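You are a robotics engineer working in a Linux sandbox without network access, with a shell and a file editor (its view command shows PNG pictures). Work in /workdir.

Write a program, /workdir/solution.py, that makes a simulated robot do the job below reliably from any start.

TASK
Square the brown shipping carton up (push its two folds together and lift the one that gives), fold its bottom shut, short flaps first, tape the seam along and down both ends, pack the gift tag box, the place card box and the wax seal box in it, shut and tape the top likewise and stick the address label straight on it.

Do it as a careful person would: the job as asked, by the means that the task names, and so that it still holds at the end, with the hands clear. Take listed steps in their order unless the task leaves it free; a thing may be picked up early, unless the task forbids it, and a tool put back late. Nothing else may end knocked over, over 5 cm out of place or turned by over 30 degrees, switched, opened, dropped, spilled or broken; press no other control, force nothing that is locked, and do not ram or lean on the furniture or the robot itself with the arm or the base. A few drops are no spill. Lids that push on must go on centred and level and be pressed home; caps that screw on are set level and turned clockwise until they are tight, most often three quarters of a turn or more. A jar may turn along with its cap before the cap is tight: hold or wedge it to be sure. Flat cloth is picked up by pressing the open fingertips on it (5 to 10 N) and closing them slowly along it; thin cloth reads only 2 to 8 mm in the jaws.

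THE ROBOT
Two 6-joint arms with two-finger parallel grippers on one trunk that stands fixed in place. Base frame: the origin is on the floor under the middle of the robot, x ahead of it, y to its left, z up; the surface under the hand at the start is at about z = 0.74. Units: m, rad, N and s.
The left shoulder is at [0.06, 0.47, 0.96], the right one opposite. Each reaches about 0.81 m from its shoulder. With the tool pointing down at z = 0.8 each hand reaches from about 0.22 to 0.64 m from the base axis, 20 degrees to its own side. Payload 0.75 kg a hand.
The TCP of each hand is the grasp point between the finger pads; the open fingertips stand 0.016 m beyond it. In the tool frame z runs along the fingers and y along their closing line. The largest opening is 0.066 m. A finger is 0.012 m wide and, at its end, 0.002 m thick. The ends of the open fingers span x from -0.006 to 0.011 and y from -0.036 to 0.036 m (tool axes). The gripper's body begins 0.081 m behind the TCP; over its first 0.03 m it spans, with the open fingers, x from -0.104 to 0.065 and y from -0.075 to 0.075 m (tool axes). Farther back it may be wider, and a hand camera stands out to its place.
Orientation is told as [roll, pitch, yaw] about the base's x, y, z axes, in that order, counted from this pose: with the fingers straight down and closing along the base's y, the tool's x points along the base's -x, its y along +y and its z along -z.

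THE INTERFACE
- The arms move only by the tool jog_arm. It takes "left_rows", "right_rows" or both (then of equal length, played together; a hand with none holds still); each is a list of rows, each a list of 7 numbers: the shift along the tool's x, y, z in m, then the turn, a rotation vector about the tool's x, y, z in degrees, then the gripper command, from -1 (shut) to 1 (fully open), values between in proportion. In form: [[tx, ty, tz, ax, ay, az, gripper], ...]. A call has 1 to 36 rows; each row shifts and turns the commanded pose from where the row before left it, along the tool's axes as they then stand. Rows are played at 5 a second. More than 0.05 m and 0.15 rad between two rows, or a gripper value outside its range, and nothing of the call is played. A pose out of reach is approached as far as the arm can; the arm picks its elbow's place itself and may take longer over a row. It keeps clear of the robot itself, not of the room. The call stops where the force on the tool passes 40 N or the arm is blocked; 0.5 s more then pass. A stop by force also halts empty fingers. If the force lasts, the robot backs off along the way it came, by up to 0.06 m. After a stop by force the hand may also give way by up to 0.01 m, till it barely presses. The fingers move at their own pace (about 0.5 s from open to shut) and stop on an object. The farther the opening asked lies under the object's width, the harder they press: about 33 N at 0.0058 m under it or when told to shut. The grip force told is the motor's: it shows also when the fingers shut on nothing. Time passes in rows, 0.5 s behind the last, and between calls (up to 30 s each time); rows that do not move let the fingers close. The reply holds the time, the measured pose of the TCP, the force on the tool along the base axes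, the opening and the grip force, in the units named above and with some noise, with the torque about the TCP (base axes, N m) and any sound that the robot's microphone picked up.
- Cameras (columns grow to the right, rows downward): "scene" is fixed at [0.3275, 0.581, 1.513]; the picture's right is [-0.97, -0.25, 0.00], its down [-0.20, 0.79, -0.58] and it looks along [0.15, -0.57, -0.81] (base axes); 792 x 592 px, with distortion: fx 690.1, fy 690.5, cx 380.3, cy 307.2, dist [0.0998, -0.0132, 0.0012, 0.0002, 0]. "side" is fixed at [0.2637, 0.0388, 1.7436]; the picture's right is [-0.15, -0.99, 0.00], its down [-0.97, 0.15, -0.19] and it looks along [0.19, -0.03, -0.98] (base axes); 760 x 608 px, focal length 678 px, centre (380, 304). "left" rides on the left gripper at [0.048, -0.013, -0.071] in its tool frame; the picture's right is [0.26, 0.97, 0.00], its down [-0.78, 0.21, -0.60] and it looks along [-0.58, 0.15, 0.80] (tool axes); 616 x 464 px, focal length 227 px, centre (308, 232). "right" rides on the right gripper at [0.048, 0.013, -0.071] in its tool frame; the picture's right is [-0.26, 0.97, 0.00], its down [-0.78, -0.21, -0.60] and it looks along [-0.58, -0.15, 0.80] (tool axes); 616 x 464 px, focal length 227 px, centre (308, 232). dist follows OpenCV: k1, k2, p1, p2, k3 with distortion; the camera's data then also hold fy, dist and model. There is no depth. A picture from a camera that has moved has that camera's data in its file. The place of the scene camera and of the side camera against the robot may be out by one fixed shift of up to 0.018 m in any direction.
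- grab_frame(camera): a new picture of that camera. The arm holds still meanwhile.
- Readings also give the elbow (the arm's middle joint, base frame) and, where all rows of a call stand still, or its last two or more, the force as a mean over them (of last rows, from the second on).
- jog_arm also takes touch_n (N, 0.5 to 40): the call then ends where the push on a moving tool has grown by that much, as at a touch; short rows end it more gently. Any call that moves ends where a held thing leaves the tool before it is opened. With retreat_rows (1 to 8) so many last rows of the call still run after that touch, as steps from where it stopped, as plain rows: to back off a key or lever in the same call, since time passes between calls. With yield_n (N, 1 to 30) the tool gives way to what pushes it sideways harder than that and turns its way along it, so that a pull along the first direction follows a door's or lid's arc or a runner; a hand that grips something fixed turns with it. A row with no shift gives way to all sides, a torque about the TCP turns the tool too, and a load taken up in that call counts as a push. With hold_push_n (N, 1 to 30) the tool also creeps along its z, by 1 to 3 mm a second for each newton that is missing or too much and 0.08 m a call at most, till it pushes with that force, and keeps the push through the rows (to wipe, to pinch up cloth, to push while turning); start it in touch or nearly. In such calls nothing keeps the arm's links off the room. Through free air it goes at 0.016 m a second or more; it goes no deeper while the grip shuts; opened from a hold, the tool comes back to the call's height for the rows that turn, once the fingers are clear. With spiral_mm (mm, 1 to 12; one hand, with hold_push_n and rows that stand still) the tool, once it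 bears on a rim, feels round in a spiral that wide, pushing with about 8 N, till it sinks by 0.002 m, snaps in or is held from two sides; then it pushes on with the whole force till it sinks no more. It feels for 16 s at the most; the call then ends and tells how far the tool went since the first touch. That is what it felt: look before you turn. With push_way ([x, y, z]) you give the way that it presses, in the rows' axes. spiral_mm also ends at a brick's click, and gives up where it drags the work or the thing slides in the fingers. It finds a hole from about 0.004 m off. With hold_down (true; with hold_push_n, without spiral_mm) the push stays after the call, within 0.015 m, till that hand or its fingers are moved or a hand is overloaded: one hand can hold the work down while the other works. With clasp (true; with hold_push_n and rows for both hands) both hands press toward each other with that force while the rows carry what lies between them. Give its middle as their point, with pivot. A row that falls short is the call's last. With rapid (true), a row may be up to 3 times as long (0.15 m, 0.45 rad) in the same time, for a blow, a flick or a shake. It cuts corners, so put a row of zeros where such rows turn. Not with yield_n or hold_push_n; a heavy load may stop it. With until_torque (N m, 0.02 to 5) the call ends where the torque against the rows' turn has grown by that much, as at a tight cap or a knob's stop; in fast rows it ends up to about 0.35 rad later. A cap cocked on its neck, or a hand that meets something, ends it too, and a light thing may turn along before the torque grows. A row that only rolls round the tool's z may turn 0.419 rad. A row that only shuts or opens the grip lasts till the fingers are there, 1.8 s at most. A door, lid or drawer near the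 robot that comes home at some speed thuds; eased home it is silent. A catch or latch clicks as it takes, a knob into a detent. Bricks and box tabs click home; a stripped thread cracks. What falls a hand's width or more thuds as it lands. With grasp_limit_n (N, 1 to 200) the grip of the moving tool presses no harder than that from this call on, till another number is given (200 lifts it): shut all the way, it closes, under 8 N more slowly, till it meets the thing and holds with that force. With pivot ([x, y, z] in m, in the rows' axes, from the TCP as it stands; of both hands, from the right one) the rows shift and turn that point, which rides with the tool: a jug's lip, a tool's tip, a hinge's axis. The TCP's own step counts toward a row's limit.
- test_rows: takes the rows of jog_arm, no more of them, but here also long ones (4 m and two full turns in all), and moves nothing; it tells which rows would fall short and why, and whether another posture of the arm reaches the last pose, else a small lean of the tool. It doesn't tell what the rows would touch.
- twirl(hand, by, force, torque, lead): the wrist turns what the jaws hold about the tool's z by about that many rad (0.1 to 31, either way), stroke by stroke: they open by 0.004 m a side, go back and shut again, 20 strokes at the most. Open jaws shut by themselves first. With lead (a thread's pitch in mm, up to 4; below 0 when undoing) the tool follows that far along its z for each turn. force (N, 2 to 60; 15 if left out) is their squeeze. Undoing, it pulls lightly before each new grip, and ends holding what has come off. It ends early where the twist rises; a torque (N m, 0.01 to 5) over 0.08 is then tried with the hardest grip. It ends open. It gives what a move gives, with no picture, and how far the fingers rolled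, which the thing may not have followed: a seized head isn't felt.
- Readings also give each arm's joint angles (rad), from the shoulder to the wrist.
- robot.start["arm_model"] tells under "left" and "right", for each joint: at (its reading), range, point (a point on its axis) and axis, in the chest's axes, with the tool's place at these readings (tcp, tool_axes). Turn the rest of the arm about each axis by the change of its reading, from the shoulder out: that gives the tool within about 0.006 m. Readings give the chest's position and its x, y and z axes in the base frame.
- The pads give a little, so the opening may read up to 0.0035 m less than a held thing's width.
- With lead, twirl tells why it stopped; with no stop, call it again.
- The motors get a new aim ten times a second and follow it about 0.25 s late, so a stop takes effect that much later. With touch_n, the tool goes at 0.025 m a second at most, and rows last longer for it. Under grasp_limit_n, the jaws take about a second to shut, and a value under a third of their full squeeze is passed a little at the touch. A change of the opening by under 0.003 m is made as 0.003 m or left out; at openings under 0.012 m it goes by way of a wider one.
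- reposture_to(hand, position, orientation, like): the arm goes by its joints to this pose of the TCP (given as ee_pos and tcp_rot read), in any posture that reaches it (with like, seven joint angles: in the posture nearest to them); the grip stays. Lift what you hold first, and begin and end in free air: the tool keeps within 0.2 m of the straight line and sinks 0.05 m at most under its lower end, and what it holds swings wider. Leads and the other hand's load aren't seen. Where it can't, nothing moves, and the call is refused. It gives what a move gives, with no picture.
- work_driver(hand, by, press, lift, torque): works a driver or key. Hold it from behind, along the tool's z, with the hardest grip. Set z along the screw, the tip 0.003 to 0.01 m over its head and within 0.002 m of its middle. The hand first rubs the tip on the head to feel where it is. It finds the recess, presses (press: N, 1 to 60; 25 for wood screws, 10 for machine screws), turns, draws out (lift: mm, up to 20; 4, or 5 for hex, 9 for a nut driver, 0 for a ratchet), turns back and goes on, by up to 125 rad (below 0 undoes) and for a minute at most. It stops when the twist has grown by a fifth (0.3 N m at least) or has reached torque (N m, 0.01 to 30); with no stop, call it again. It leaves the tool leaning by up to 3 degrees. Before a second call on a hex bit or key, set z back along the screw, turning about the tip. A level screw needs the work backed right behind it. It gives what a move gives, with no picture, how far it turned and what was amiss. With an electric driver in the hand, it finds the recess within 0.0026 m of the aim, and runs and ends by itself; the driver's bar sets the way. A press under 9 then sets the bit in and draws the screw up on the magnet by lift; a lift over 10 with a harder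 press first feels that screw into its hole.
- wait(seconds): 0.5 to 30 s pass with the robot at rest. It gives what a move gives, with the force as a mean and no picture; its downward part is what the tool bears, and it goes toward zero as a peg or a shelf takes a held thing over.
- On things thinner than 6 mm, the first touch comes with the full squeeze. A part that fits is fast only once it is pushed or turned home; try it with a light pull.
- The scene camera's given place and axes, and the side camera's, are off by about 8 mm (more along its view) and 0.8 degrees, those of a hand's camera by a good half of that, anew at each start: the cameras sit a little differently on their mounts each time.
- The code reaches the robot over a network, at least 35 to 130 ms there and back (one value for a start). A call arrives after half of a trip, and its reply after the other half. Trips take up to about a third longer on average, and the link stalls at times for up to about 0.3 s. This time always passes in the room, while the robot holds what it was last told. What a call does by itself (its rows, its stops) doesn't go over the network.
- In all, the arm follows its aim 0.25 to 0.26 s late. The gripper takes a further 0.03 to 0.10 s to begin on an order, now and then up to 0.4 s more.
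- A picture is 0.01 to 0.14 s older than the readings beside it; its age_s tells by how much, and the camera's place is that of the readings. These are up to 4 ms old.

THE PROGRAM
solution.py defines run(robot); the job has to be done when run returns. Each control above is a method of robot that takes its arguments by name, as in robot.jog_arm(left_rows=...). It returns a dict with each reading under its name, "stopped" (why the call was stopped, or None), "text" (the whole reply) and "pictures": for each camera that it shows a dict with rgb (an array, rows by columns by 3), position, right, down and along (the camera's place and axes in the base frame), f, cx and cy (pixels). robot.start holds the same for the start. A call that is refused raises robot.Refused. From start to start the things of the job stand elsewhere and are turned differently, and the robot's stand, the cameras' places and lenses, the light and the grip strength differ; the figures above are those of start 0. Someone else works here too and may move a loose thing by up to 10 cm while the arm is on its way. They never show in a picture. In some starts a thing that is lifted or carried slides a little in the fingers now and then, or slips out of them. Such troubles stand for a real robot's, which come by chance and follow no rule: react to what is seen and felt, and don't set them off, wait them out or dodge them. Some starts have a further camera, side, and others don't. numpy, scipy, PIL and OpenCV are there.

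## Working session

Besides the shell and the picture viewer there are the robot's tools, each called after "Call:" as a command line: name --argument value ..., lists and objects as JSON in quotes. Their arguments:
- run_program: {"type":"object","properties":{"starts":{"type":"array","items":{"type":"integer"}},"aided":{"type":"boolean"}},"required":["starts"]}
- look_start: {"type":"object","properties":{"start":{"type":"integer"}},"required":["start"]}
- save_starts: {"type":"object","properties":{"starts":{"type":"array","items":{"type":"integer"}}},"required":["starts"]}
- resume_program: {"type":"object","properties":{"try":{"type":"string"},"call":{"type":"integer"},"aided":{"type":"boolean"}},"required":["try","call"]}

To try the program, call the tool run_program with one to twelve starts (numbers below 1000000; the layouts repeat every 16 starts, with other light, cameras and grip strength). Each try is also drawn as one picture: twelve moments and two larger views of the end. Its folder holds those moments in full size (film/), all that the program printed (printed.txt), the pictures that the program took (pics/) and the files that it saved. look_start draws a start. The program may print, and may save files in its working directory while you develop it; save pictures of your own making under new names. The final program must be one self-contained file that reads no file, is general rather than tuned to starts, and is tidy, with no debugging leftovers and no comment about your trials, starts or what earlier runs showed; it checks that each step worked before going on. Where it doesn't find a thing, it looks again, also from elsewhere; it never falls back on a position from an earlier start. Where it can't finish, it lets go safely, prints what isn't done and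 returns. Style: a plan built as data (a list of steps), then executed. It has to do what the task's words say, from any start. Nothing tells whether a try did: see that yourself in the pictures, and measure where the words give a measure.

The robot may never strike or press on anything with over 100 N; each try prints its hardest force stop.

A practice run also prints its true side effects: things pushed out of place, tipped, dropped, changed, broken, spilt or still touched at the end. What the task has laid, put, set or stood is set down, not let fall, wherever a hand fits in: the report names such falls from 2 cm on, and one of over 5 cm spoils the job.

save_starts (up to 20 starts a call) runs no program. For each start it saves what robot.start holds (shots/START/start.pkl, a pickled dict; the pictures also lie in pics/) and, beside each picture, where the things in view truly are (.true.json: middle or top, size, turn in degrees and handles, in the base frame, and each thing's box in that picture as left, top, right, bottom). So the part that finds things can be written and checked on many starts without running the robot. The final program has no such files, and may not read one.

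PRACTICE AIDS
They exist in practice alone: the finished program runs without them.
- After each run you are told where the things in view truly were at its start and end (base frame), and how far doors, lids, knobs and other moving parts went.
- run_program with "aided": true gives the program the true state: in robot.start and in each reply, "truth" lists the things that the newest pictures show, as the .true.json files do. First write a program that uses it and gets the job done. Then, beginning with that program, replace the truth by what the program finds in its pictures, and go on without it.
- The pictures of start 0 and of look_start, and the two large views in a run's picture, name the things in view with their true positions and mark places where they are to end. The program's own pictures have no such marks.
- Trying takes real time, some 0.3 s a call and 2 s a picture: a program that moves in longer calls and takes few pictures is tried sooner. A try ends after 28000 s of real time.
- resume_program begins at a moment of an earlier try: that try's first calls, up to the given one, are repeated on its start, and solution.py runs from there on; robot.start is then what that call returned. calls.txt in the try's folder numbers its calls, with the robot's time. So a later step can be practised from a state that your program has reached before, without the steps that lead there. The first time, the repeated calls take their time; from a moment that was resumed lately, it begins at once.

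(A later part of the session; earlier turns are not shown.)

View /workdir/shots/0/pics/000_scene.png

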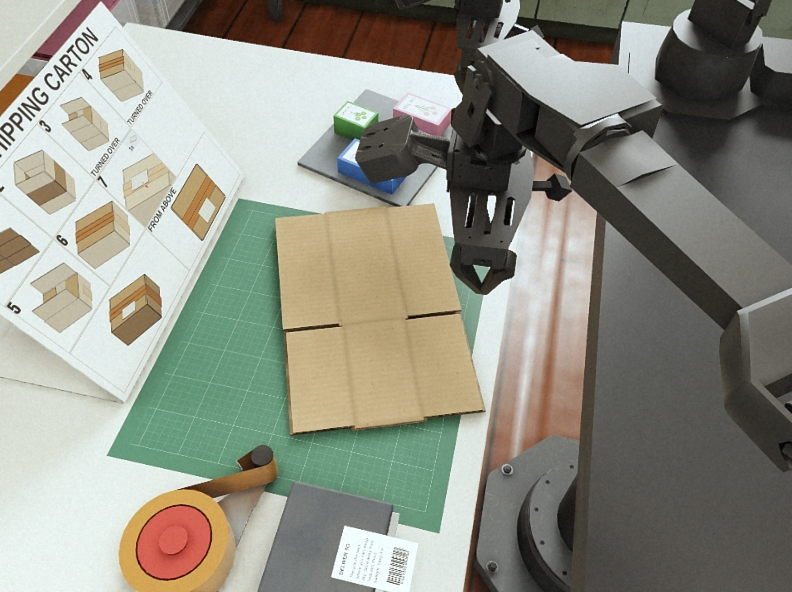

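View /workdir/shots/0/pics/000_side.png

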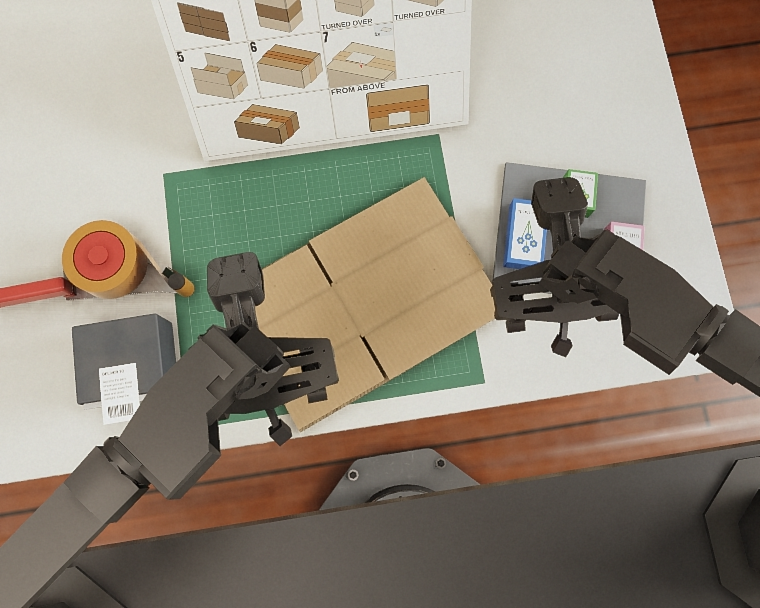

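```bash
cd /workdir; mkdir -p v; cat > mont.py <<'E'
import sys,cv2,numpy as np
def mont(files,out,cols=2,scale=1.0,labels=None):
    ims=[cv2.imread(f) if isinstance(f,str) else f for f in files]
    h=max(i.shape[0] for i in ims); w=max(i.shape[1] for i in ims)
    rows=(len(ims)+cols-1)//cols
    M=np.zeros((rows*h,cols*w,3),np.uint8)
    for k,i in enumerate(ims):
        r,c=divmod(k,cols); M[r*h:r*h+i.shape[0],c*w:c*w+i.shape[1]]=i
        lab=labels[k] if labels else (files[k].split('/')[-1] if isinstance(files[k],str) else str(k))
        cv2.putText(M,lab,(c*w+5,r*h+20),0,0.6,(0,0,255),2)
    if scale!=1: M=cv2.resize(M,None,fx=scale,fy=scale,interpolation=cv2.INTER_AREA)
    cv2.imwrite(out,M)
if __name__=='__main__':
    mont(sys.argv[4:],sys.argv[1],int(sys.argv[2]),float(sys.argv[3]))
E
python3 -c "
from mont import *
for c in ['scene','side']:
  for k in range(2):
    r=range(k*8,k*8+8)
    mont([f'shots/{i}/pics/000_{c}.png' for i in r],f'v/{c}{k}.png',3,0.8,[str(i) for i in r])
"
python3 - <<'E'
import json,pickle,numpy as np
for i in range(16):
    s=pickle.load(open(f'/workdir/shots/{i}/start.pkl','rb'))
    T={}
    for c in ['scene','side','left','right']:
        for t in json.load(open(f'/workdir/shots/{i}/pics/000_{c}.true.json'))['things']: T[t['name']]=t
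    print('---',i,s['left_ee_pos'],s['right_ee_pos'],s['chest position'], s['pictures']['scene']['position'],s['pictures']['side']['position'])
    for n,t in T.items():
        if 'size' in t: print('  ',n,t.get('centre',t.get('top')),t['size'],t['yaw'],t.get('foot_top_z'))
E
```

```text
--- 0 [0.3283, 0.1303, 1.0185] [0.3721, -0.1873, 0.9752] [0.0001, 0.0001, 0.96] [0.3275 0.581  1.513 ] [0.2637 0.0388 1.7436]
   brown shipping carton [0.437, 0.088, 0.742] [0.21, 0.091, 0.004] -69.0 [0.74, 0.743]
   gift tag box [0.472, -0.373, 0.764] [0.05, 0.085, 0.032] 73.0 [0.748, 0.78]
   brown shipping carton inside [0.4, 0.073, 0.818] [0.198, 0.138] -69.0 None
   place card box [0.523, -0.237, 0.763] [0.054, 0.1, 0.03] 73.0 [0.748, 0.778]
   wax seal box [0.574, -0.328, 0.766] [0.045, 0.06, 0.036] 73.0 [0.748, 0.784]
   address label [0.373, 0.365, 0.815] [0.05, 0.076, 0.0] -90.0 [0.815, 0.816]
   order board [0.522, -0.31, 0.744] [0.22, 0.2, 0.008] 73.0 [0.74, 0.748]
   label feeder [0.418, 0.366, 0.777] [0.12, 0.118, 0.075] -90.0 [0.74, 0.815]
--- 1 [0.3569, 0.2161, 0.9923] [0.3316, -0.1189, 1.0458] [0.0002, -0.0, 0.9601] [0.3349 0.7642 1.4057] [ 0.3436 -0.1349  1.7616]
   brown shipping carton [0.543, 0.19, 0.742] [0.21, 0.091, 0.004] -104.0 [0.74, 0.743]
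   gift tag box [0.638, -0.346, 0.764] [0.05, 0.085, 0.032] 154.0 [0.748, 0.78]
   brown shipping carton inside [0.504, 0.2, 0.818] [0.198, 0.138] -104.0 None
   place card box [0.513, -0.273, 0.763] [0.054, 0.1, 0.03] 154.0 [0.748, 0.778]
   wax seal box [0.61, -0.237, 0.766] [0.045, 0.06, 0.036] 154.0 [0.748, 0.784]
   address label [0.449, 0.466, 0.815] [0.05, 0.076, 0.0] -76.0 [0.815, 0.816]
   label feeder [0.492, 0.478, 0.777] [0.12, 0.118, 0.075] -76.0 [0.74, 0.815]
   order board [0.584, -0.286, 0.744] [0.22, 0.2, 0.008] 154.0 [0.74, 0.748]
--- 2 [0.3304, 0.1241, 1.0007] [0.3279, -0.1309, 1.0209] [0.0001, 0.0, 0.9599] [0.0916 0.9367 1.4977] [ 0.3873 -0.0738  1.7545]
   gift tag box [0.522, -0.24, 0.764] [0.05, 0.085, 0.032] -111.0 [0.748, 0.78]
   brown shipping carton inside [0.456, 0.135, 0.818] [0.198, 0.138] -82.0 None
   place card box [0.461, -0.372, 0.763] [0.054, 0.1, 0.03] -111.0 [0.748, 0.778]
   wax seal box [0.416, -0.278, 0.766] [0.045, 0.06, 0.036] -111.0 [0.748, 0.784]
   address label [0.436, 0.332, 0.815] [0.05, 0.076, 0.0] -79.0 [0.815, 0.816]
   label feeder [0.48, 0.341, 0.777] [0.12, 0.118, 0.075] -79.0 [0.74, 0.815]
   order board [0.467, -0.299, 0.744] [0.22, 0.2, 0.008] -111.0 [0.74, 0.748]
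--- 3 [0.3294, 0.1268, 1.0271] [0.2923, -0.7468, 0.9895] [0.0001, -0.0001, 0.9602] [ 0.1055 -0.7917  1.6324] [ 0.2118 -0.1933  1.8826]
   gift tag box [0.426, -0.323, 0.764] [0.05, 0.085, 0.032] 15.0 [0.748, 0.78]
   brown shipping carton inside [0.402, 0.038, 0.818] [0.198, 0.138] -81.0 None
   place card box [0.569, -0.295, 0.763] [0.054, 0.1, 0.03] 15.0 [0.748, 0.778]
   wax seal box [0.519, -0.386, 0.766] [0.045, 0.06, 0.036] 15.0 [0.748, 0.784]
   address label [0.328, 0.32, 0.815] [0.05, 0.076, 0.0] -80.0 [0.815, 0.816]
   label feeder [0.372, 0.328, 0.777] [0.12, 0.118, 0.075] -80.0 [0.74, 0.815]
--- 4 [0.3663, 0.1996, 1.0322] [0.3396, -0.0906, 1.0139] [0.0, 0.0001, 0.9601] [ 0.7822 -0.3388  1.605 ] [ 0.2838 -0.0073  1.7684]
   gift tag box [0.369, -0.226, 0.764] [0.05, 0.085, 0.032] -39.0 [0.748, 0.78]
   brown shipping carton inside [0.372, 0.148, 0.818] [0.198, 0.138] -94.0 None
   place card box [0.475, -0.326, 0.763] [0.054, 0.1, 0.03] -39.0 [0.748, 0.778]
   wax seal box [0.371, -0.338, 0.766] [0.045, 0.06, 0.036] -39.0 [0.748, 0.784]
   address label [0.302, 0.427, 0.815] [0.05, 0.076, 0.0] -94.0 [0.815, 0.816]
--- 5 [0.3249, 0.1383, 1.0175] [0.3559, -0.2176, 1.0128] [0.0, 0.0, 0.96] [0.3427 0.6987 1.3332] [ 0.2402 -0.1327  1.7299]
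   brown shipping carton [0.411, 0.087, 0.742] [0.21, 0.091, 0.004] -103.0 [0.74, 0.743]
   gift tag box [0.392, -0.282, 0.764] [0.05, 0.085, 0.032] -17.0 [0.748, 0.78]
   brown shipping carton inside [0.372, 0.096, 0.818] [0.198, 0.138] -103.0 None
   place card box [0.528, -0.334, 0.763] [0.054, 0.1, 0.03] -17.0 [0.748, 0.778]
   wax seal box [0.437, -0.384, 0.766] [0.045, 0.06, 0.036] -17.0 [0.748, 0.784]
   address label [0.297, 0.334, 0.815] [0.05, 0.076, 0.0] -73.0 [0.815, 0.816]
   order board [0.455, -0.332, 0.744] [0.22, 0.2, 0.008] -17.0 [0.74, 0.748]
   label feeder [0.34, 0.347, 0.777] [0.12, 0.118, 0.075] -73.0 [0.74, 0.815]
--- 6 [0.2877, 0.0103, 1.0585] [0.3459, -0.2338, 1.0501] [0.0001, -0.0, 0.96] [ 0.7371 -0.6944  1.5529] [ 0.2513 -0.1534  1.8048]
   gift tag box [0.516, -0.454, 0.764] [0.05, 0.085, 0.032] -141.0 [0.748, 0.78]
   brown shipping carton inside [0.398, 0.014, 0.818] [0.198, 0.138] -95.0 None
   place card box [0.397, -0.537, 0.763] [0.054, 0.1, 0.03] -141.0 [0.748, 0.778]
   wax seal box [0.406, -0.433, 0.766] [0.045, 0.06, 0.036] -141.0 [0.748, 0.784]
   address label [0.307, 0.278, 0.815] [0.05, 0.076, 0.0] -118.0 [0.815, 0.816]
   label feeder [0.347, 0.257, 0.777] [0.12, 0.118, 0.075] -118.0 [0.74, 0.815]
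--- 7 [0.3872, 0.1546, 0.9787] [0.3731, -0.1861, 1.0233] [-0.0, 0.0003, 0.96] [-0.1711  0.7854  1.5451] [ 0.2213 -0.2124  1.737 ]
   brown shipping carton [0.458, 0.085, 0.742] [0.21, 0.091, 0.004] -97.0 [0.74, 0.743]
   gift tag box [0.436, -0.429, 0.764] [0.05, 0.085, 0.032] 69.0 [0.748, 0.78]
   brown shipping carton inside [0.418, 0.089, 0.818] [0.198, 0.138] -97.0 None
   place card box [0.498, -0.298, 0.763] [0.054, 0.1, 0.03] 69.0 [0.748, 0.778]
   wax seal box [0.541, -0.392, 0.766] [0.045, 0.06, 0.036] 69.0 [0.748, 0.784]
   address label [0.325, 0.343, 0.815] [0.05, 0.076, 0.0] -81.0 [0.815, 0.816]
   label feeder [0.369, 0.35, 0.777] [0.12, 0.118, 0.075] -81.0 [0.74, 0.815]
--- 8 [0.3515, -0.0144, 0.9681] [0.3495, -0.2987, 0.9755] [-0.0, -0.0001, 0.9602] [ 0.9463 -0.2546  1.6317] [ 0.1617 -0.2413  1.7675]
   gift tag box [0.448, -0.432, 0.764] [0.05, 0.085, 0.032] -111.0 [0.748, 0.78]
   brown shipping carton inside [0.383, -0.049, 0.818] [0.198, 0.138] -82.0 None
   place card box [0.387, -0.563, 0.763] [0.054, 0.1, 0.03] -111.0 [0.748, 0.778]
   wax seal box [0.343, -0.469, 0.766] [0.045, 0.06, 0.036] -111.0 [0.748, 0.784]
   address label [0.301, 0.236, 0.815] [0.05, 0.076, 0.0] -111.0 [0.815, 0.816]
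   label feeder [0.343, 0.22, 0.777] [0.12, 0.118, 0.075] -111.0 [0.74, 0.815]
   order board [0.393, -0.491, 0.744] [0.22, 0.2, 0.008] -111.0 [0.74, 0.748]
   red tape gun [0.516, 0.278, 0.769] [0.307, 0.125, 0.058] -88.0 [0.74, 0.798]
--- 9 [0.3517, 0.0153, 1.0062] [0.377, -0.3534, 1.0205] [-0.0, -0.0002, 0.96] [-0.301  -1.6752  2.126 ] [ 0.1021 -0.0979  1.7058]
   gift tag box [0.462, -0.337, 0.764] [0.05, 0.085, 0.032] -104.0 [0.748, 0.78]
   brown shipping carton inside [0.356, -0.006, 0.818] [0.198, 0.138] -60.0 None
   place card box [0.417, -0.475, 0.763] [0.054, 0.1, 0.03] -104.0 [0.748, 0.778]
   wax seal box [0.362, -0.386, 0.766] [0.045, 0.06, 0.036] -104.0 [0.748, 0.784]
   address label [0.322, 0.249, 0.815] [0.05, 0.076, 0.0] -100.0 [0.815, 0.816]
   order board [0.415, -0.402, 0.744] [0.22, 0.2, 0.008] -104.0 [0.74, 0.748]
   label feeder [0.366, 0.241, 0.777] [0.12, 0.118, 0.075] -100.0 [0.74, 0.815]
--- 10 [0.3374, 0.1016, 0.9832] [0.3853, -0.2529, 1.037] [-0.0001, 0.0001, 0.9599] [-0.0228 -0.6938  1.8144] [ 0.8404 -0.2578  2.0261]
   gift tag box [0.386, -0.402, 0.764] [0.05, 0.085, 0.032] 53.0 [0.748, 0.78]
   brown shipping carton inside [0.42, 0.084, 0.818] [0.198, 0.138] -95.0 None
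   place card box [0.481, -0.292, 0.763] [0.054, 0.1, 0.03] 53.0 [0.748, 0.778]
   wax seal box [0.497, -0.395, 0.766] [0.045, 0.06, 0.036] 53.0 [0.748, 0.784]
   address label [0.323, 0.289, 0.815] [0.05, 0.076, 0.0] -94.0 [0.815, 0.816]
   label feeder [0.368, 0.286, 0.777] [0.12, 0.118, 0.075] -94.0 [0.74, 0.815]
   order board [0.455, -0.36, 0.744] [0.22, 0.2, 0.008] 53.0 [0.74, 0.748]
--- 11 [0.3298, 0.1268, 1.0171] [0.3657, -0.2006, 1.0397] [0.0002, -0.0001, 0.9601] [ 0.395  -0.6425  1.4667] [0.377  0.1056 1.694 ]
   gift tag box [0.516, -0.285, 0.764] [0.05, 0.085, 0.032] -16.0 [0.748, 0.78]
   brown shipping carton inside [0.451, 0.056, 0.818] [0.198, 0.138] -99.0 None
   place card box [0.653, -0.335, 0.763] [0.054, 0.1, 0.03] -16.0 [0.748, 0.778]
   wax seal box [0.563, -0.387, 0.766] [0.045, 0.06, 0.036] -16.0 [0.748, 0.784]
   address label [0.43, 0.253, 0.815] [0.05, 0.076, 0.0] -60.0 [0.815, 0.816]
   label feeder [0.468, 0.276, 0.777] [0.12, 0.118, 0.075] -60.0 [0.74, 0.815]
--- 12 [0.2685, 0.1078, 1.0755] [0.2663, -0.1117, 1.0781] [0.0001, -0.0001, 0.96] [ 0.2822 -0.6408  1.5619] [ 0.1545 -0.3077  2.1101]
   gift tag box [0.469, -0.354, 0.764] [0.05, 0.085, 0.032] -155.0 [0.748, 0.78]
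   brown shipping carton inside [0.384, 0.118, 0.818] [0.198, 0.138] -83.0 None
   place card box [0.333, -0.407, 0.763] [0.054, 0.1, 0.03] -155.0 [0.748, 0.778]
   wax seal box [0.367, -0.308, 0.766] [0.045, 0.06, 0.036] -155.0 [0.748, 0.784]
   address label [0.3, 0.39, 0.815] [0.05, 0.076, 0.0] -108.0 [0.815, 0.816]
   label feeder [0.343, 0.376, 0.777] [0.12, 0.118, 0.075] -108.0 [0.74, 0.815]
--- 13 [0.2868, 0.0263, 1.046] [0.4494, -0.2991, 1.0131] [0.0001, 0.0001, 0.96] [0.3565 0.6335 1.3877] [ 0.5749 -0.0819  2.1323]
   brown shipping carton [0.466, 0.014, 0.742] [0.21, 0.091, 0.004] -88.0 [0.74, 0.743]
   gift tag box [0.39, -0.457, 0.764] [0.05, 0.085, 0.032] 62.0 [0.748, 0.78]
   brown shipping carton inside [0.426, 0.012, 0.818] [0.198, 0.138] -88.0 None
   place card box [0.468, -0.335, 0.763] [0.054, 0.1, 0.03] 62.0 [0.748, 0.778]
   wax seal box [0.5, -0.434, 0.766] [0.045, 0.06, 0.036] 62.0 [0.748, 0.784]
   address label [0.372, 0.28, 0.815] [0.05, 0.076, 0.0] -67.0 [0.815, 0.816]
   order board [0.452, -0.406, 0.744] [0.22, 0.2, 0.008] 62.0 [0.74, 0.748]
--- 14 [0.3447, 0.0723, 0.9818] [0.3362, -0.2476, 1.034] [0.0, 0.0001, 0.96] [0.1834 0.5845 1.8572] [ 0.3224 -0.3431  1.6928]
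   brown shipping carton [0.47, 0.046, 0.742] [0.21, 0.091, 0.004] -95.0 [0.74, 0.743]
   gift tag box [0.42, -0.319, 0.764] [0.05, 0.085, 0.032] -23.0 [0.748, 0.78]
   brown shipping carton inside [0.431, 0.049, 0.818] [0.198, 0.138] -95.0 None
   place card box [0.549, -0.385, 0.763] [0.054, 0.1, 0.03] -23.0 [0.748, 0.778]
   wax seal box [0.453, -0.426, 0.766] [0.045, 0.06, 0.036] -23.0 [0.748, 0.784]
   address label [0.362, 0.277, 0.815] [0.05, 0.076, 0.0] -107.0 [0.815, 0.816]
   label feeder [0.405, 0.264, 0.777] [0.12, 0.118, 0.075] -107.0 [0.74, 0.815]
   order board [0.477, -0.376, 0.744] [0.22, 0.2, 0.008] -23.0 [0.74, 0.748]
--- 15 [0.3452, 0.0701, 0.9938] [0.3111, -0.1674, 1.0472] [-0.0001, -0.0001, 0.96] [0.3429 0.4168 1.5631] [ 0.1047 -0.076   2.0254]
   brown shipping carton [0.482, 0.034, 0.742] [0.21, 0.091, 0.004] -87.0 [0.74, 0.743]
   gift tag box [0.605, -0.354, 0.764] [0.05, 0.085, 0.032] -165.0 [0.748, 0.78]
   brown shipping carton inside [0.443, 0.032, 0.818] [0.198, 0.138] -87.0 None
   place card box [0.462, -0.381, 0.763] [0.054, 0.1, 0.03] -165.0 [0.748, 0.778]
   wax seal box [0.513, -0.29, 0.766] [0.045, 0.06, 0.036] -165.0 [0.748, 0.784]
   address label [0.383, 0.266, 0.815] [0.05, 0.076, 0.0] -103.0 [0.815, 0.816]
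   label feeder [0.427, 0.256, 0.777] [0.12, 0.118, 0.075] -103.0 [0.74, 0.815]
   red tape gun [0.58, 0.33, 0.769] [0.307, 0.125, 0.058] -90.0 [0.74, 0.798]
```

View /workdir/v/side0.png

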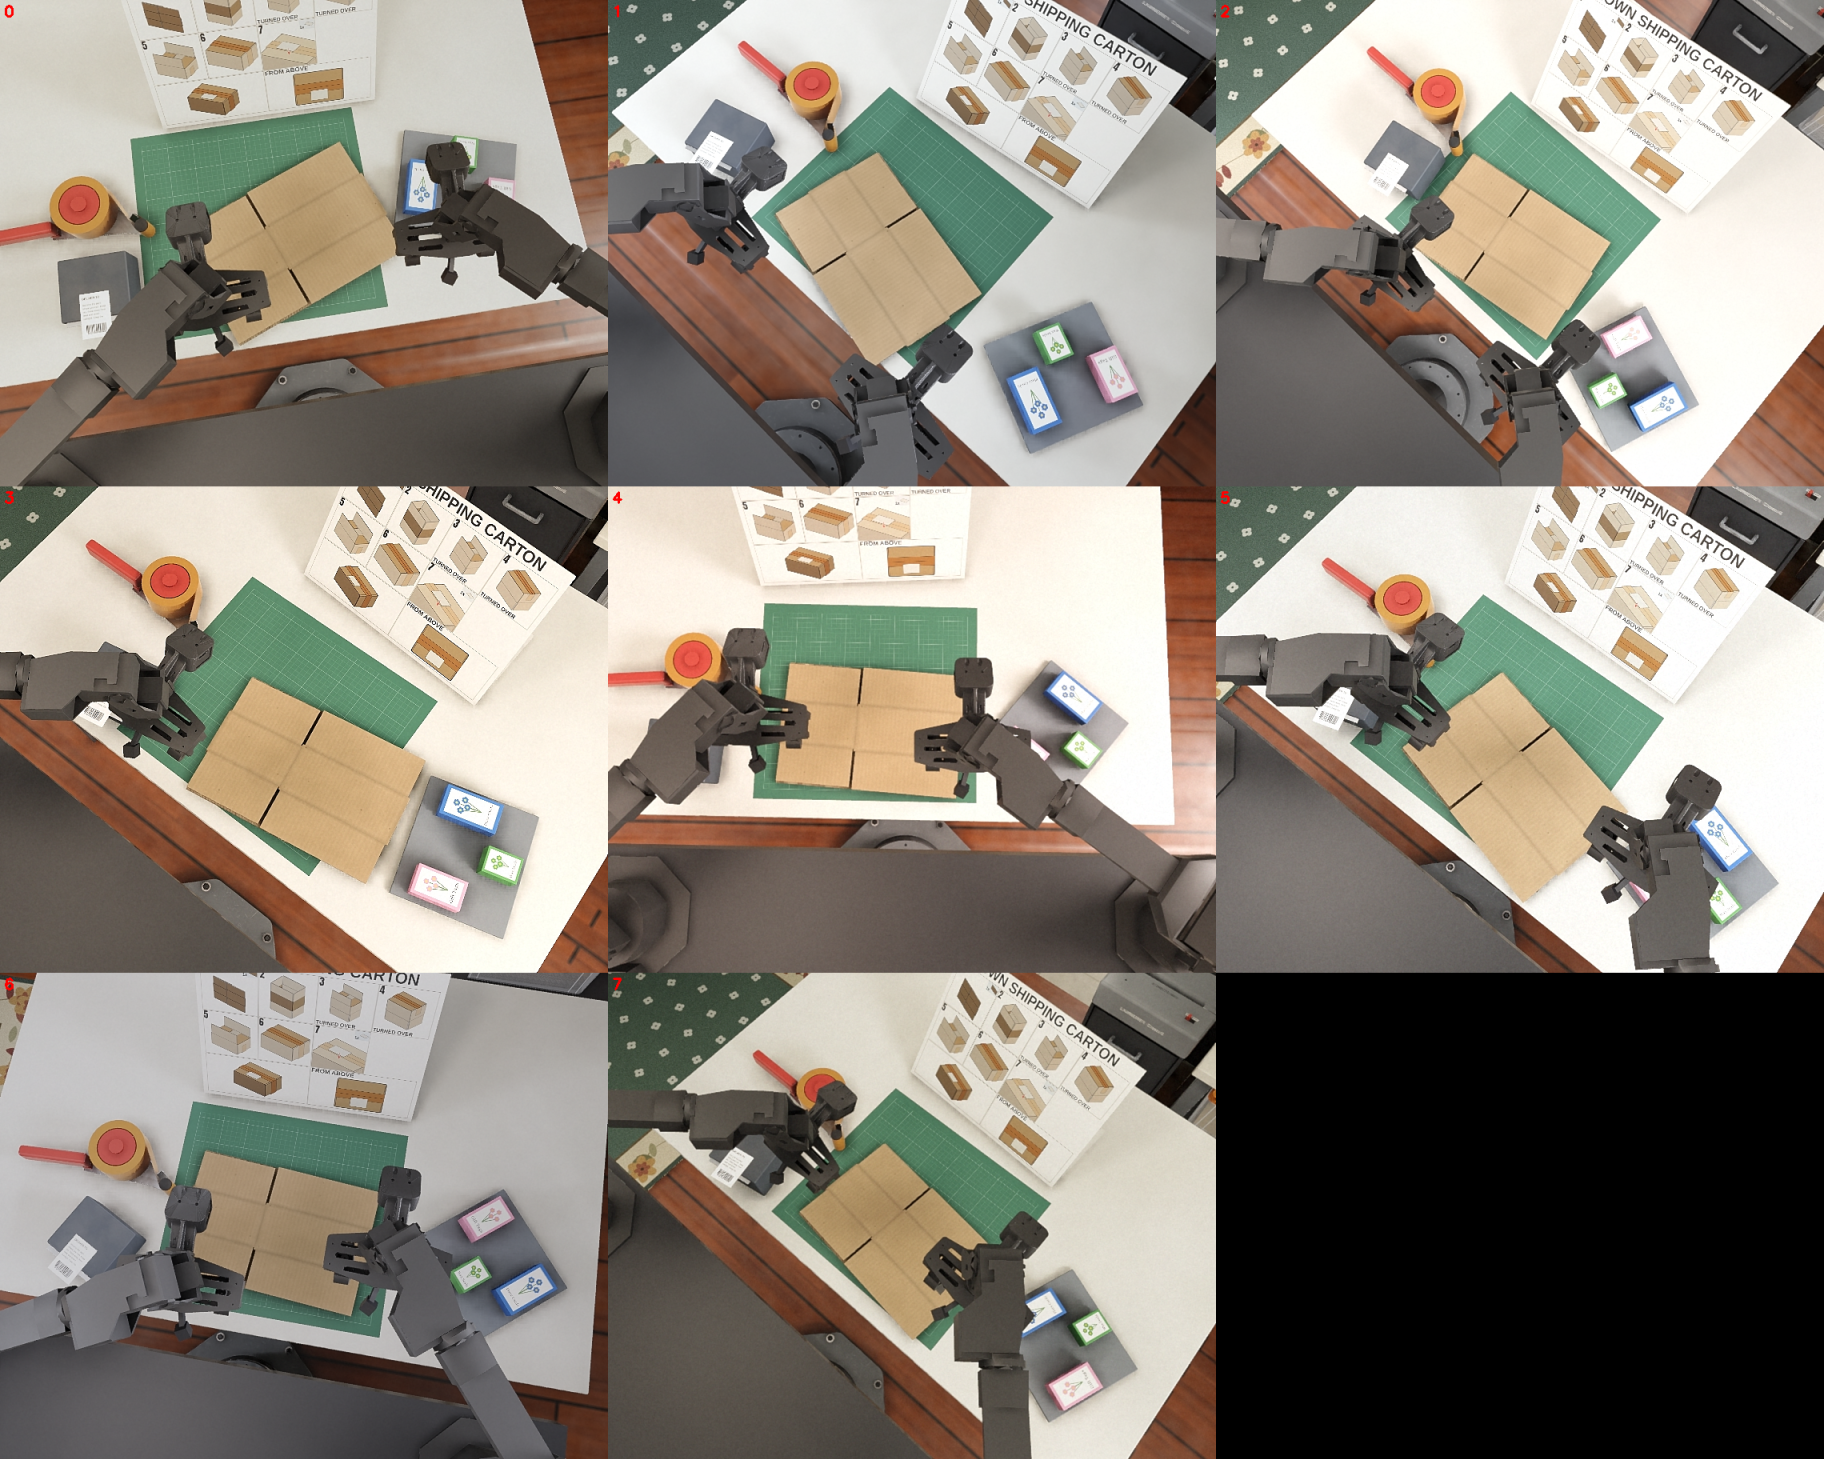

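View /workdir/v/scene0.png

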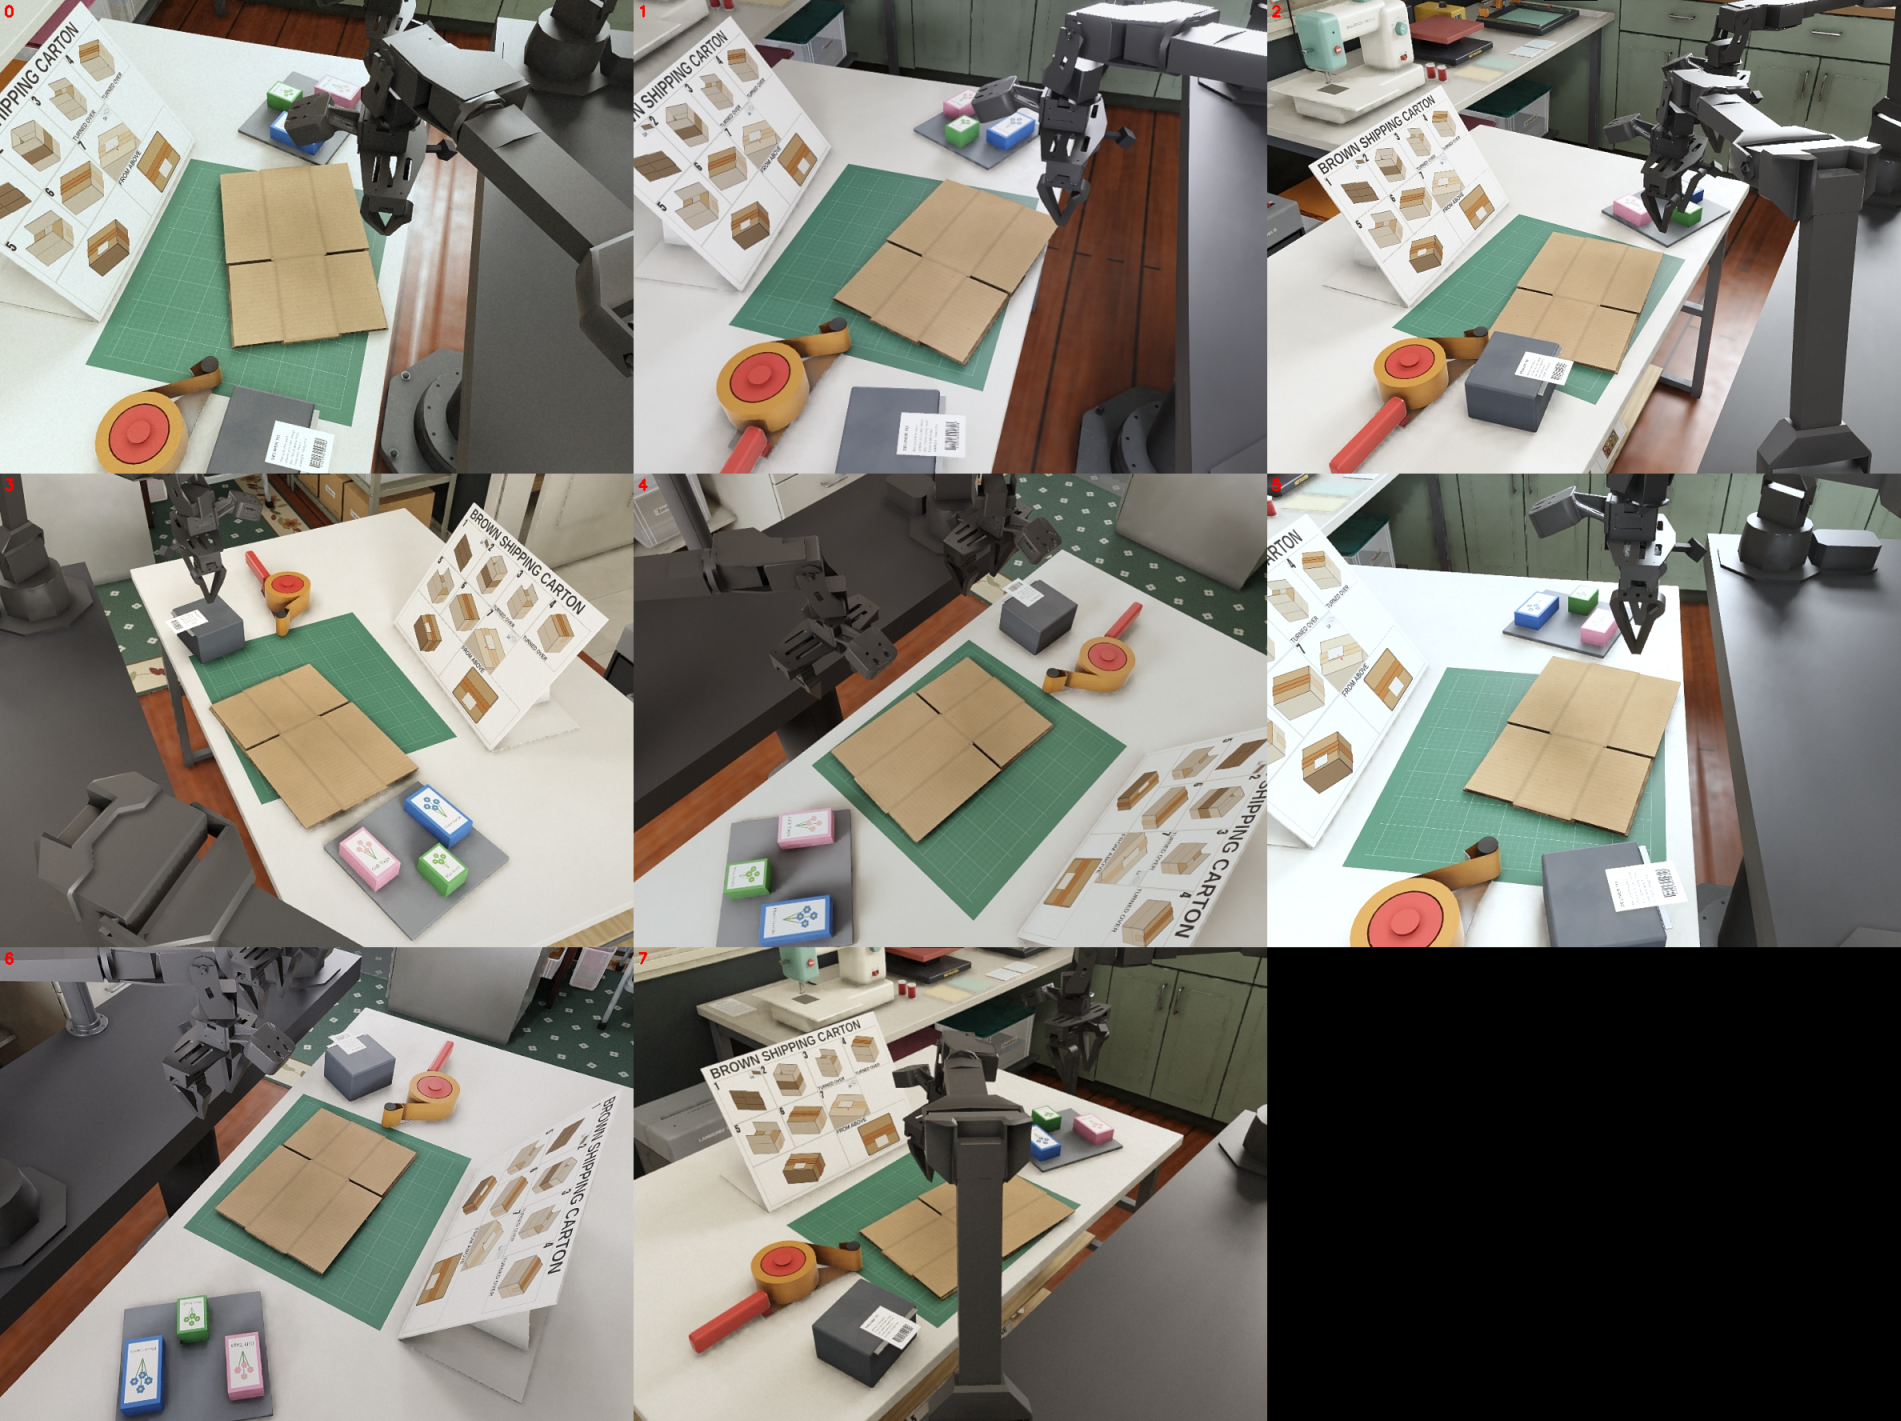

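```bash
cd /workdir; python3 -c "
from mont import *
r=range(8,16)
mont([f'shots/{i}/pics/000_scene.png' for i in r]+[f'shots/{i}/pics/000_side.png' for i in r],f'v/a.png',4,0.6,[str(i) for i in r]*2)
"
python3 - <<'E'
import json
for c in ['scene','side','left','right']:
  for t in json.load(open(f'/workdir/shots/8/pics/000_{c}.true.json'))['things']:
    if 'gun' in t['name'] or 'tape' in t['name']: print(t)
E
```

```text
{'name': 'red tape gun', 'centre': [0.516, 0.278, 0.769], 'size': [0.307, 0.125, 0.058], 'yaw': -88.0, 'tilt': 0, 'foot_top_z': [0.74, 0.798], 'handles': [[0.496, 0.371, 0.769]], 'box': [598, 348, 803, 437]}
{'name': 'red tape gun', 'centre': [0.516, 0.278, 0.769], 'size': [0.307, 0.125, 0.058], 'yaw': -88.0, 'tilt': 0, 'foot_top_z': [0.74, 0.798], 'handles': [[0.496, 0.371, 0.769]], 'box': [49, 182, 213, 254]}
{'name': 'red tape gun', 'centre': [0.516, 0.278, 0.769], 'size': [0.307, 0.125, 0.058], 'yaw': -88.0, 'tilt': 0, 'foot_top_z': [0.74, 0.798], 'handles': [[0.496, 0.371, 0.769]], 'box': [357, 226, 514, 311]}
{'name': 'red tape gun', 'centre': [0.516, 0.278, 0.769], 'size': [0.307, 0.125, 0.058], 'yaw': -88.0, 'tilt': 0, 'foot_top_z': [0.74, 0.798], 'handles': [[0.496, 0.371, 0.769]]}
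```

View /workdir/v/a.png

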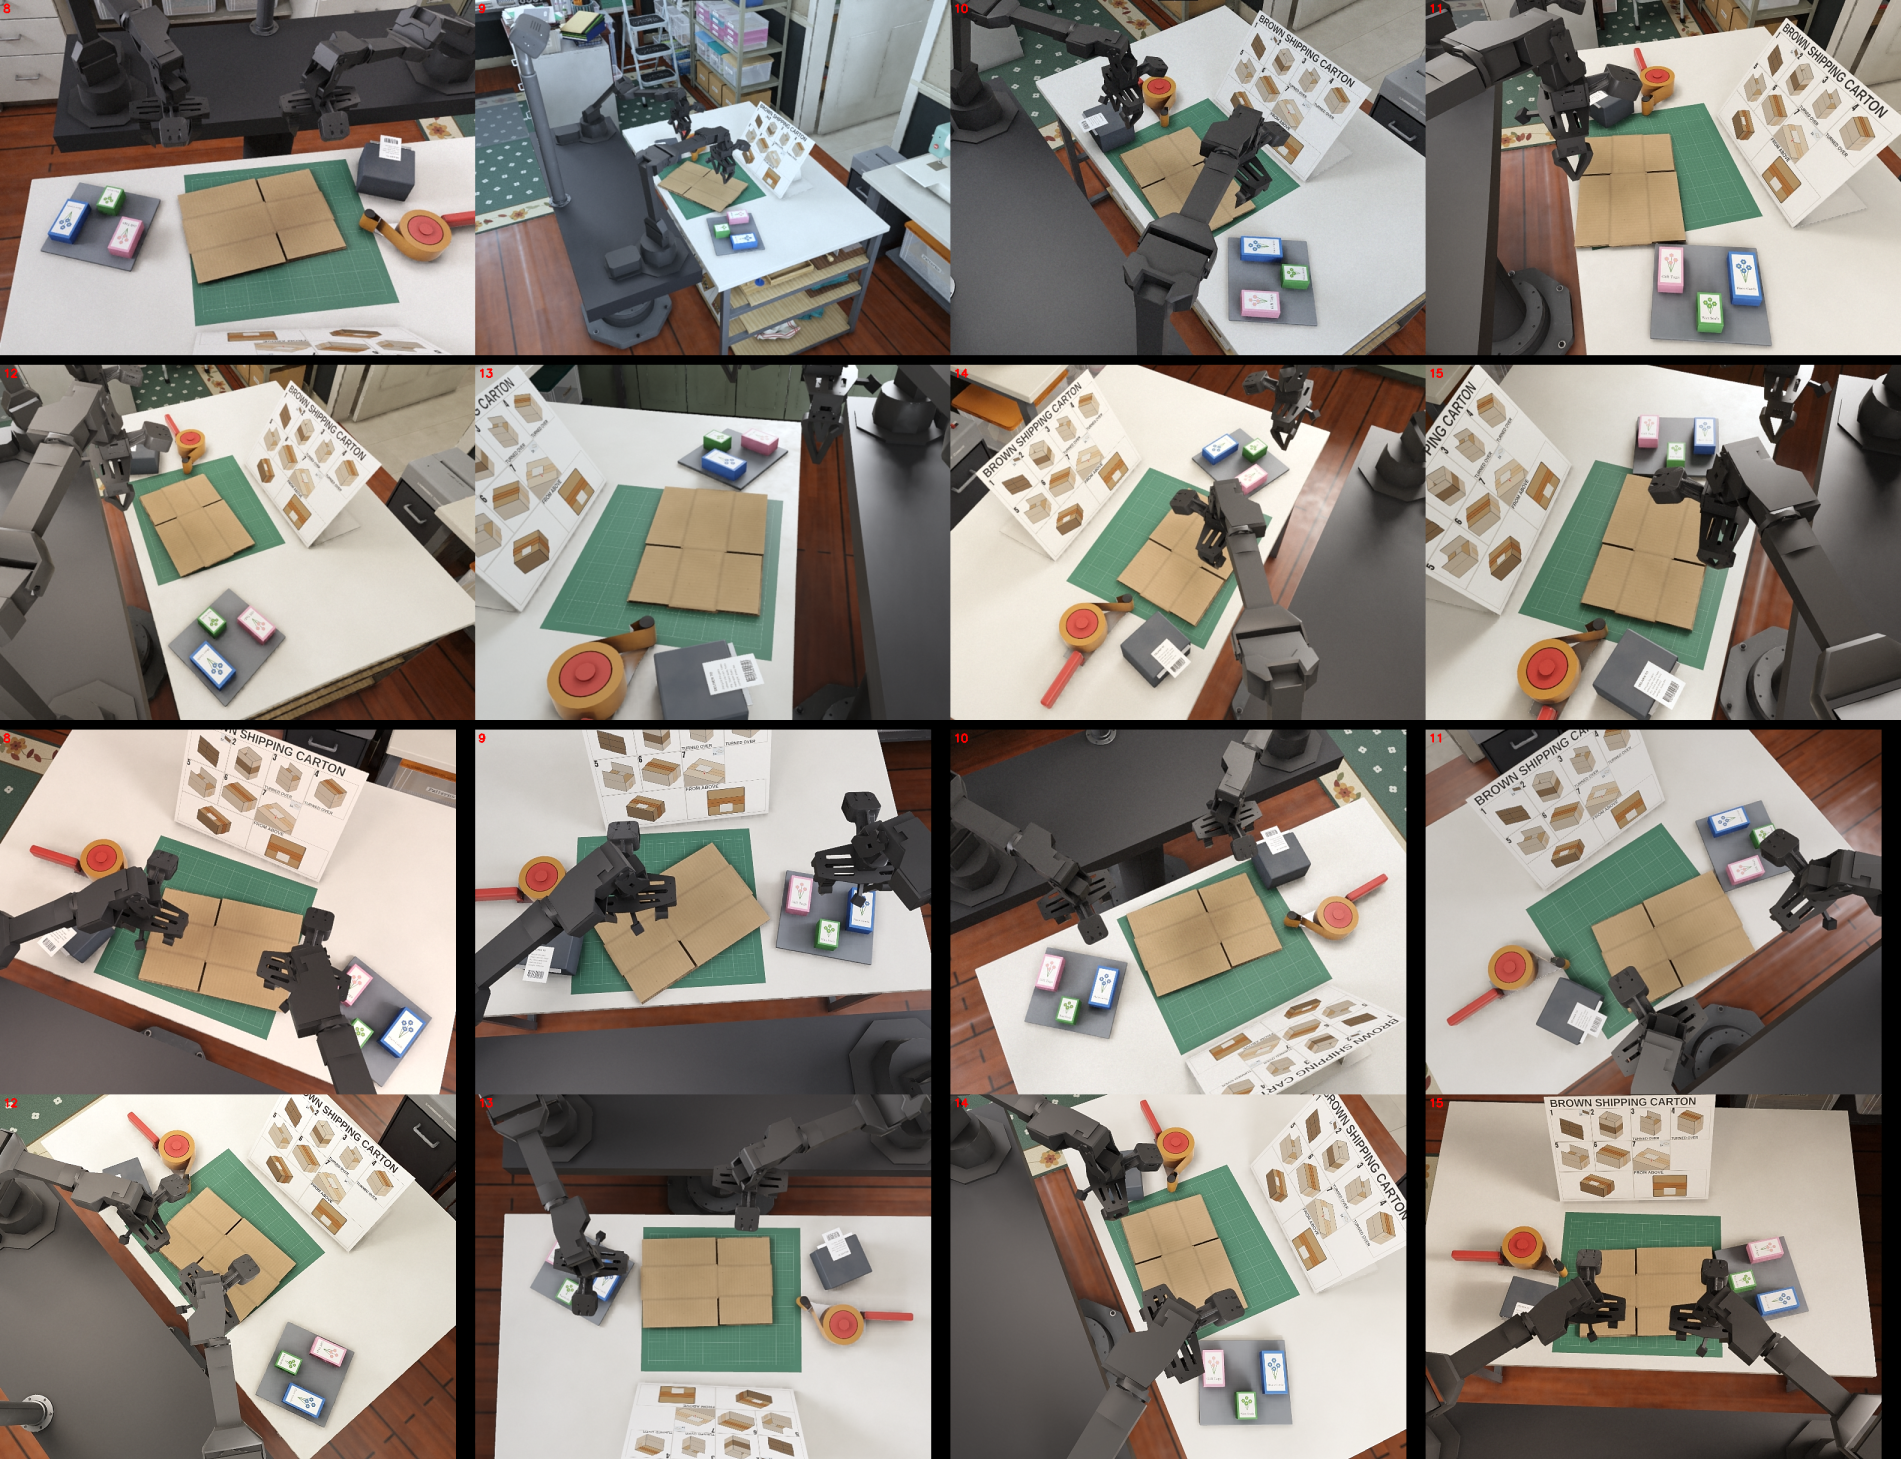

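```bash
cd /workdir
cat > lib0.py <<'E'
import numpy as np, cv2, time, os, pickle
from scipy.spatial.transform import Rotation as Rot
np.set_printoptions(precision=4, suppress=True, linewidth=200)
R0 = np.diag([-1.0, 1.0, -1.0])
def rpy(r,p,y): return Rot.from_euler('xyz',[r,p,y]).as_matrix()@R0
def rv(v): return Rot.from_rotvec(v).as_matrix()
def logR(R): return Rot.from_matrix(R).as_rotvec()
def unit(v): v=np.asarray(v,float); return v/np.linalg.norm(v)
def frame(z,y):
    z=unit(z); y=np.asarray(y,float); y=unit(y-z*(y@z)); return np.column_stack([np.cross(y,z),y,z])
def pose(rep,h): return np.array(rep[h+'_ee_pos'],float), rpy(*rep[h+'_tcp_rot'])
def rows_to(p,R,p1,R1,g,step=0.04,rstep=0.13,n=None):
    d=np.asarray(p1)-p; w=logR(R.T@R1)
    n=n or max(1,int(np.ceil(max(np.linalg.norm(d)/step,np.linalg.norm(w)/rstep))))
    out=[]
    for i in range(n):
        Ri=R@rv(w*i/n)
        out.append([*(Ri.T@d/n),*np.degrees(w/n),g])
    return [[float(x) for x in r] for r in out]
E
cat > e.py <<'E'
def run(robot):
    print(os.getcwd(), os.listdir('.'), os.path.exists('/workdir/lib0.py'))
    print([a for a in dir(robot) if not a.startswith('_')])
    rep=robot.start
    print(rep.keys())
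    for t in rep['truth']: print(t)
    def go(h,p,R,g=1):
        nonlocal rep
        p0,Rr=pose(rep,h)
        rows=rows_to(p0,Rr,p,R,g)
        t=time.time()
        rep=robot.jog_arm(**{h+'_rows':rows})
        p1,R1=pose(rep,h)
        print(h,len(rows),'err',p1-p,np.degrees(logR(R1@R.T)),rep['stopped'],rep[h+'_wrist_force'],list(rep['pictures']),time.time()-t,rep['t'])
    go('right',[0.35,-0.4,1.05],rpy(0,0,0))
    print(rep['text'])
    for i in range(2):
        rep=robot.jog_arm(right_rows=[[0,0,0,0,0,0,1]])
        print(pose(rep,'right')[0],pose(rep,'left')[0])
    def look(h,eye,tgt,yaw_dir):
        al=unit(np.array(tgt)-eye)
        s=1 if h=='left' else -1
        Ct=np.column_stack([unit([0.26*s,0.97,0]),unit([-0.78,0.21*s,-0.6]),unit([-0.58,0.15*s,0.8])])
        r=np.array(yaw_dir,float); r=unit(r-al*(r@al))
        Cw=np.column_stack([r,np.cross(al,r),al])
        R=Rot.from_matrix(Cw@Ct.T).as_matrix()
        p=np.array(eye)-R@np.array([0.048,-0.013*s,-0.071])
        go(h,p,R)
        t=time.time();r=robot.grab_frame(camera=h);print('grab',time.time()-t,r.keys())
    look('left',[0.47,0.30,0.93],[0.51,0.25,0.76],[0,1,0])
    look('left',[0.42,0.20,0.90],[0.5,0.17,0.76],[0,1,0])
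    look('left',[0.42,0.10,0.87],[0.5,0.17,0.77],[-0.6,1,0])
    look('left',[0.5,0.20,0.90],[0.5,0.19,0.77],[0,1,0])
    look('left',[0.55,0.0,1.0],[0.8,-0.05,0.87],[0,1,0])
    look('left',[0.55,-0.1,1.0],[0.8,-0.15,0.87],[0,1,0])
    look('left',[0.25,0.22,0.93],[0.3,0.22,0.8],[0,1,0])
    r=robot.grab_frame(camera='side')
    print(r['text'])
    for t in r['truth']: print(t)
E
cat lib0.py e.py > solution.py
```

```text
(no output)
```

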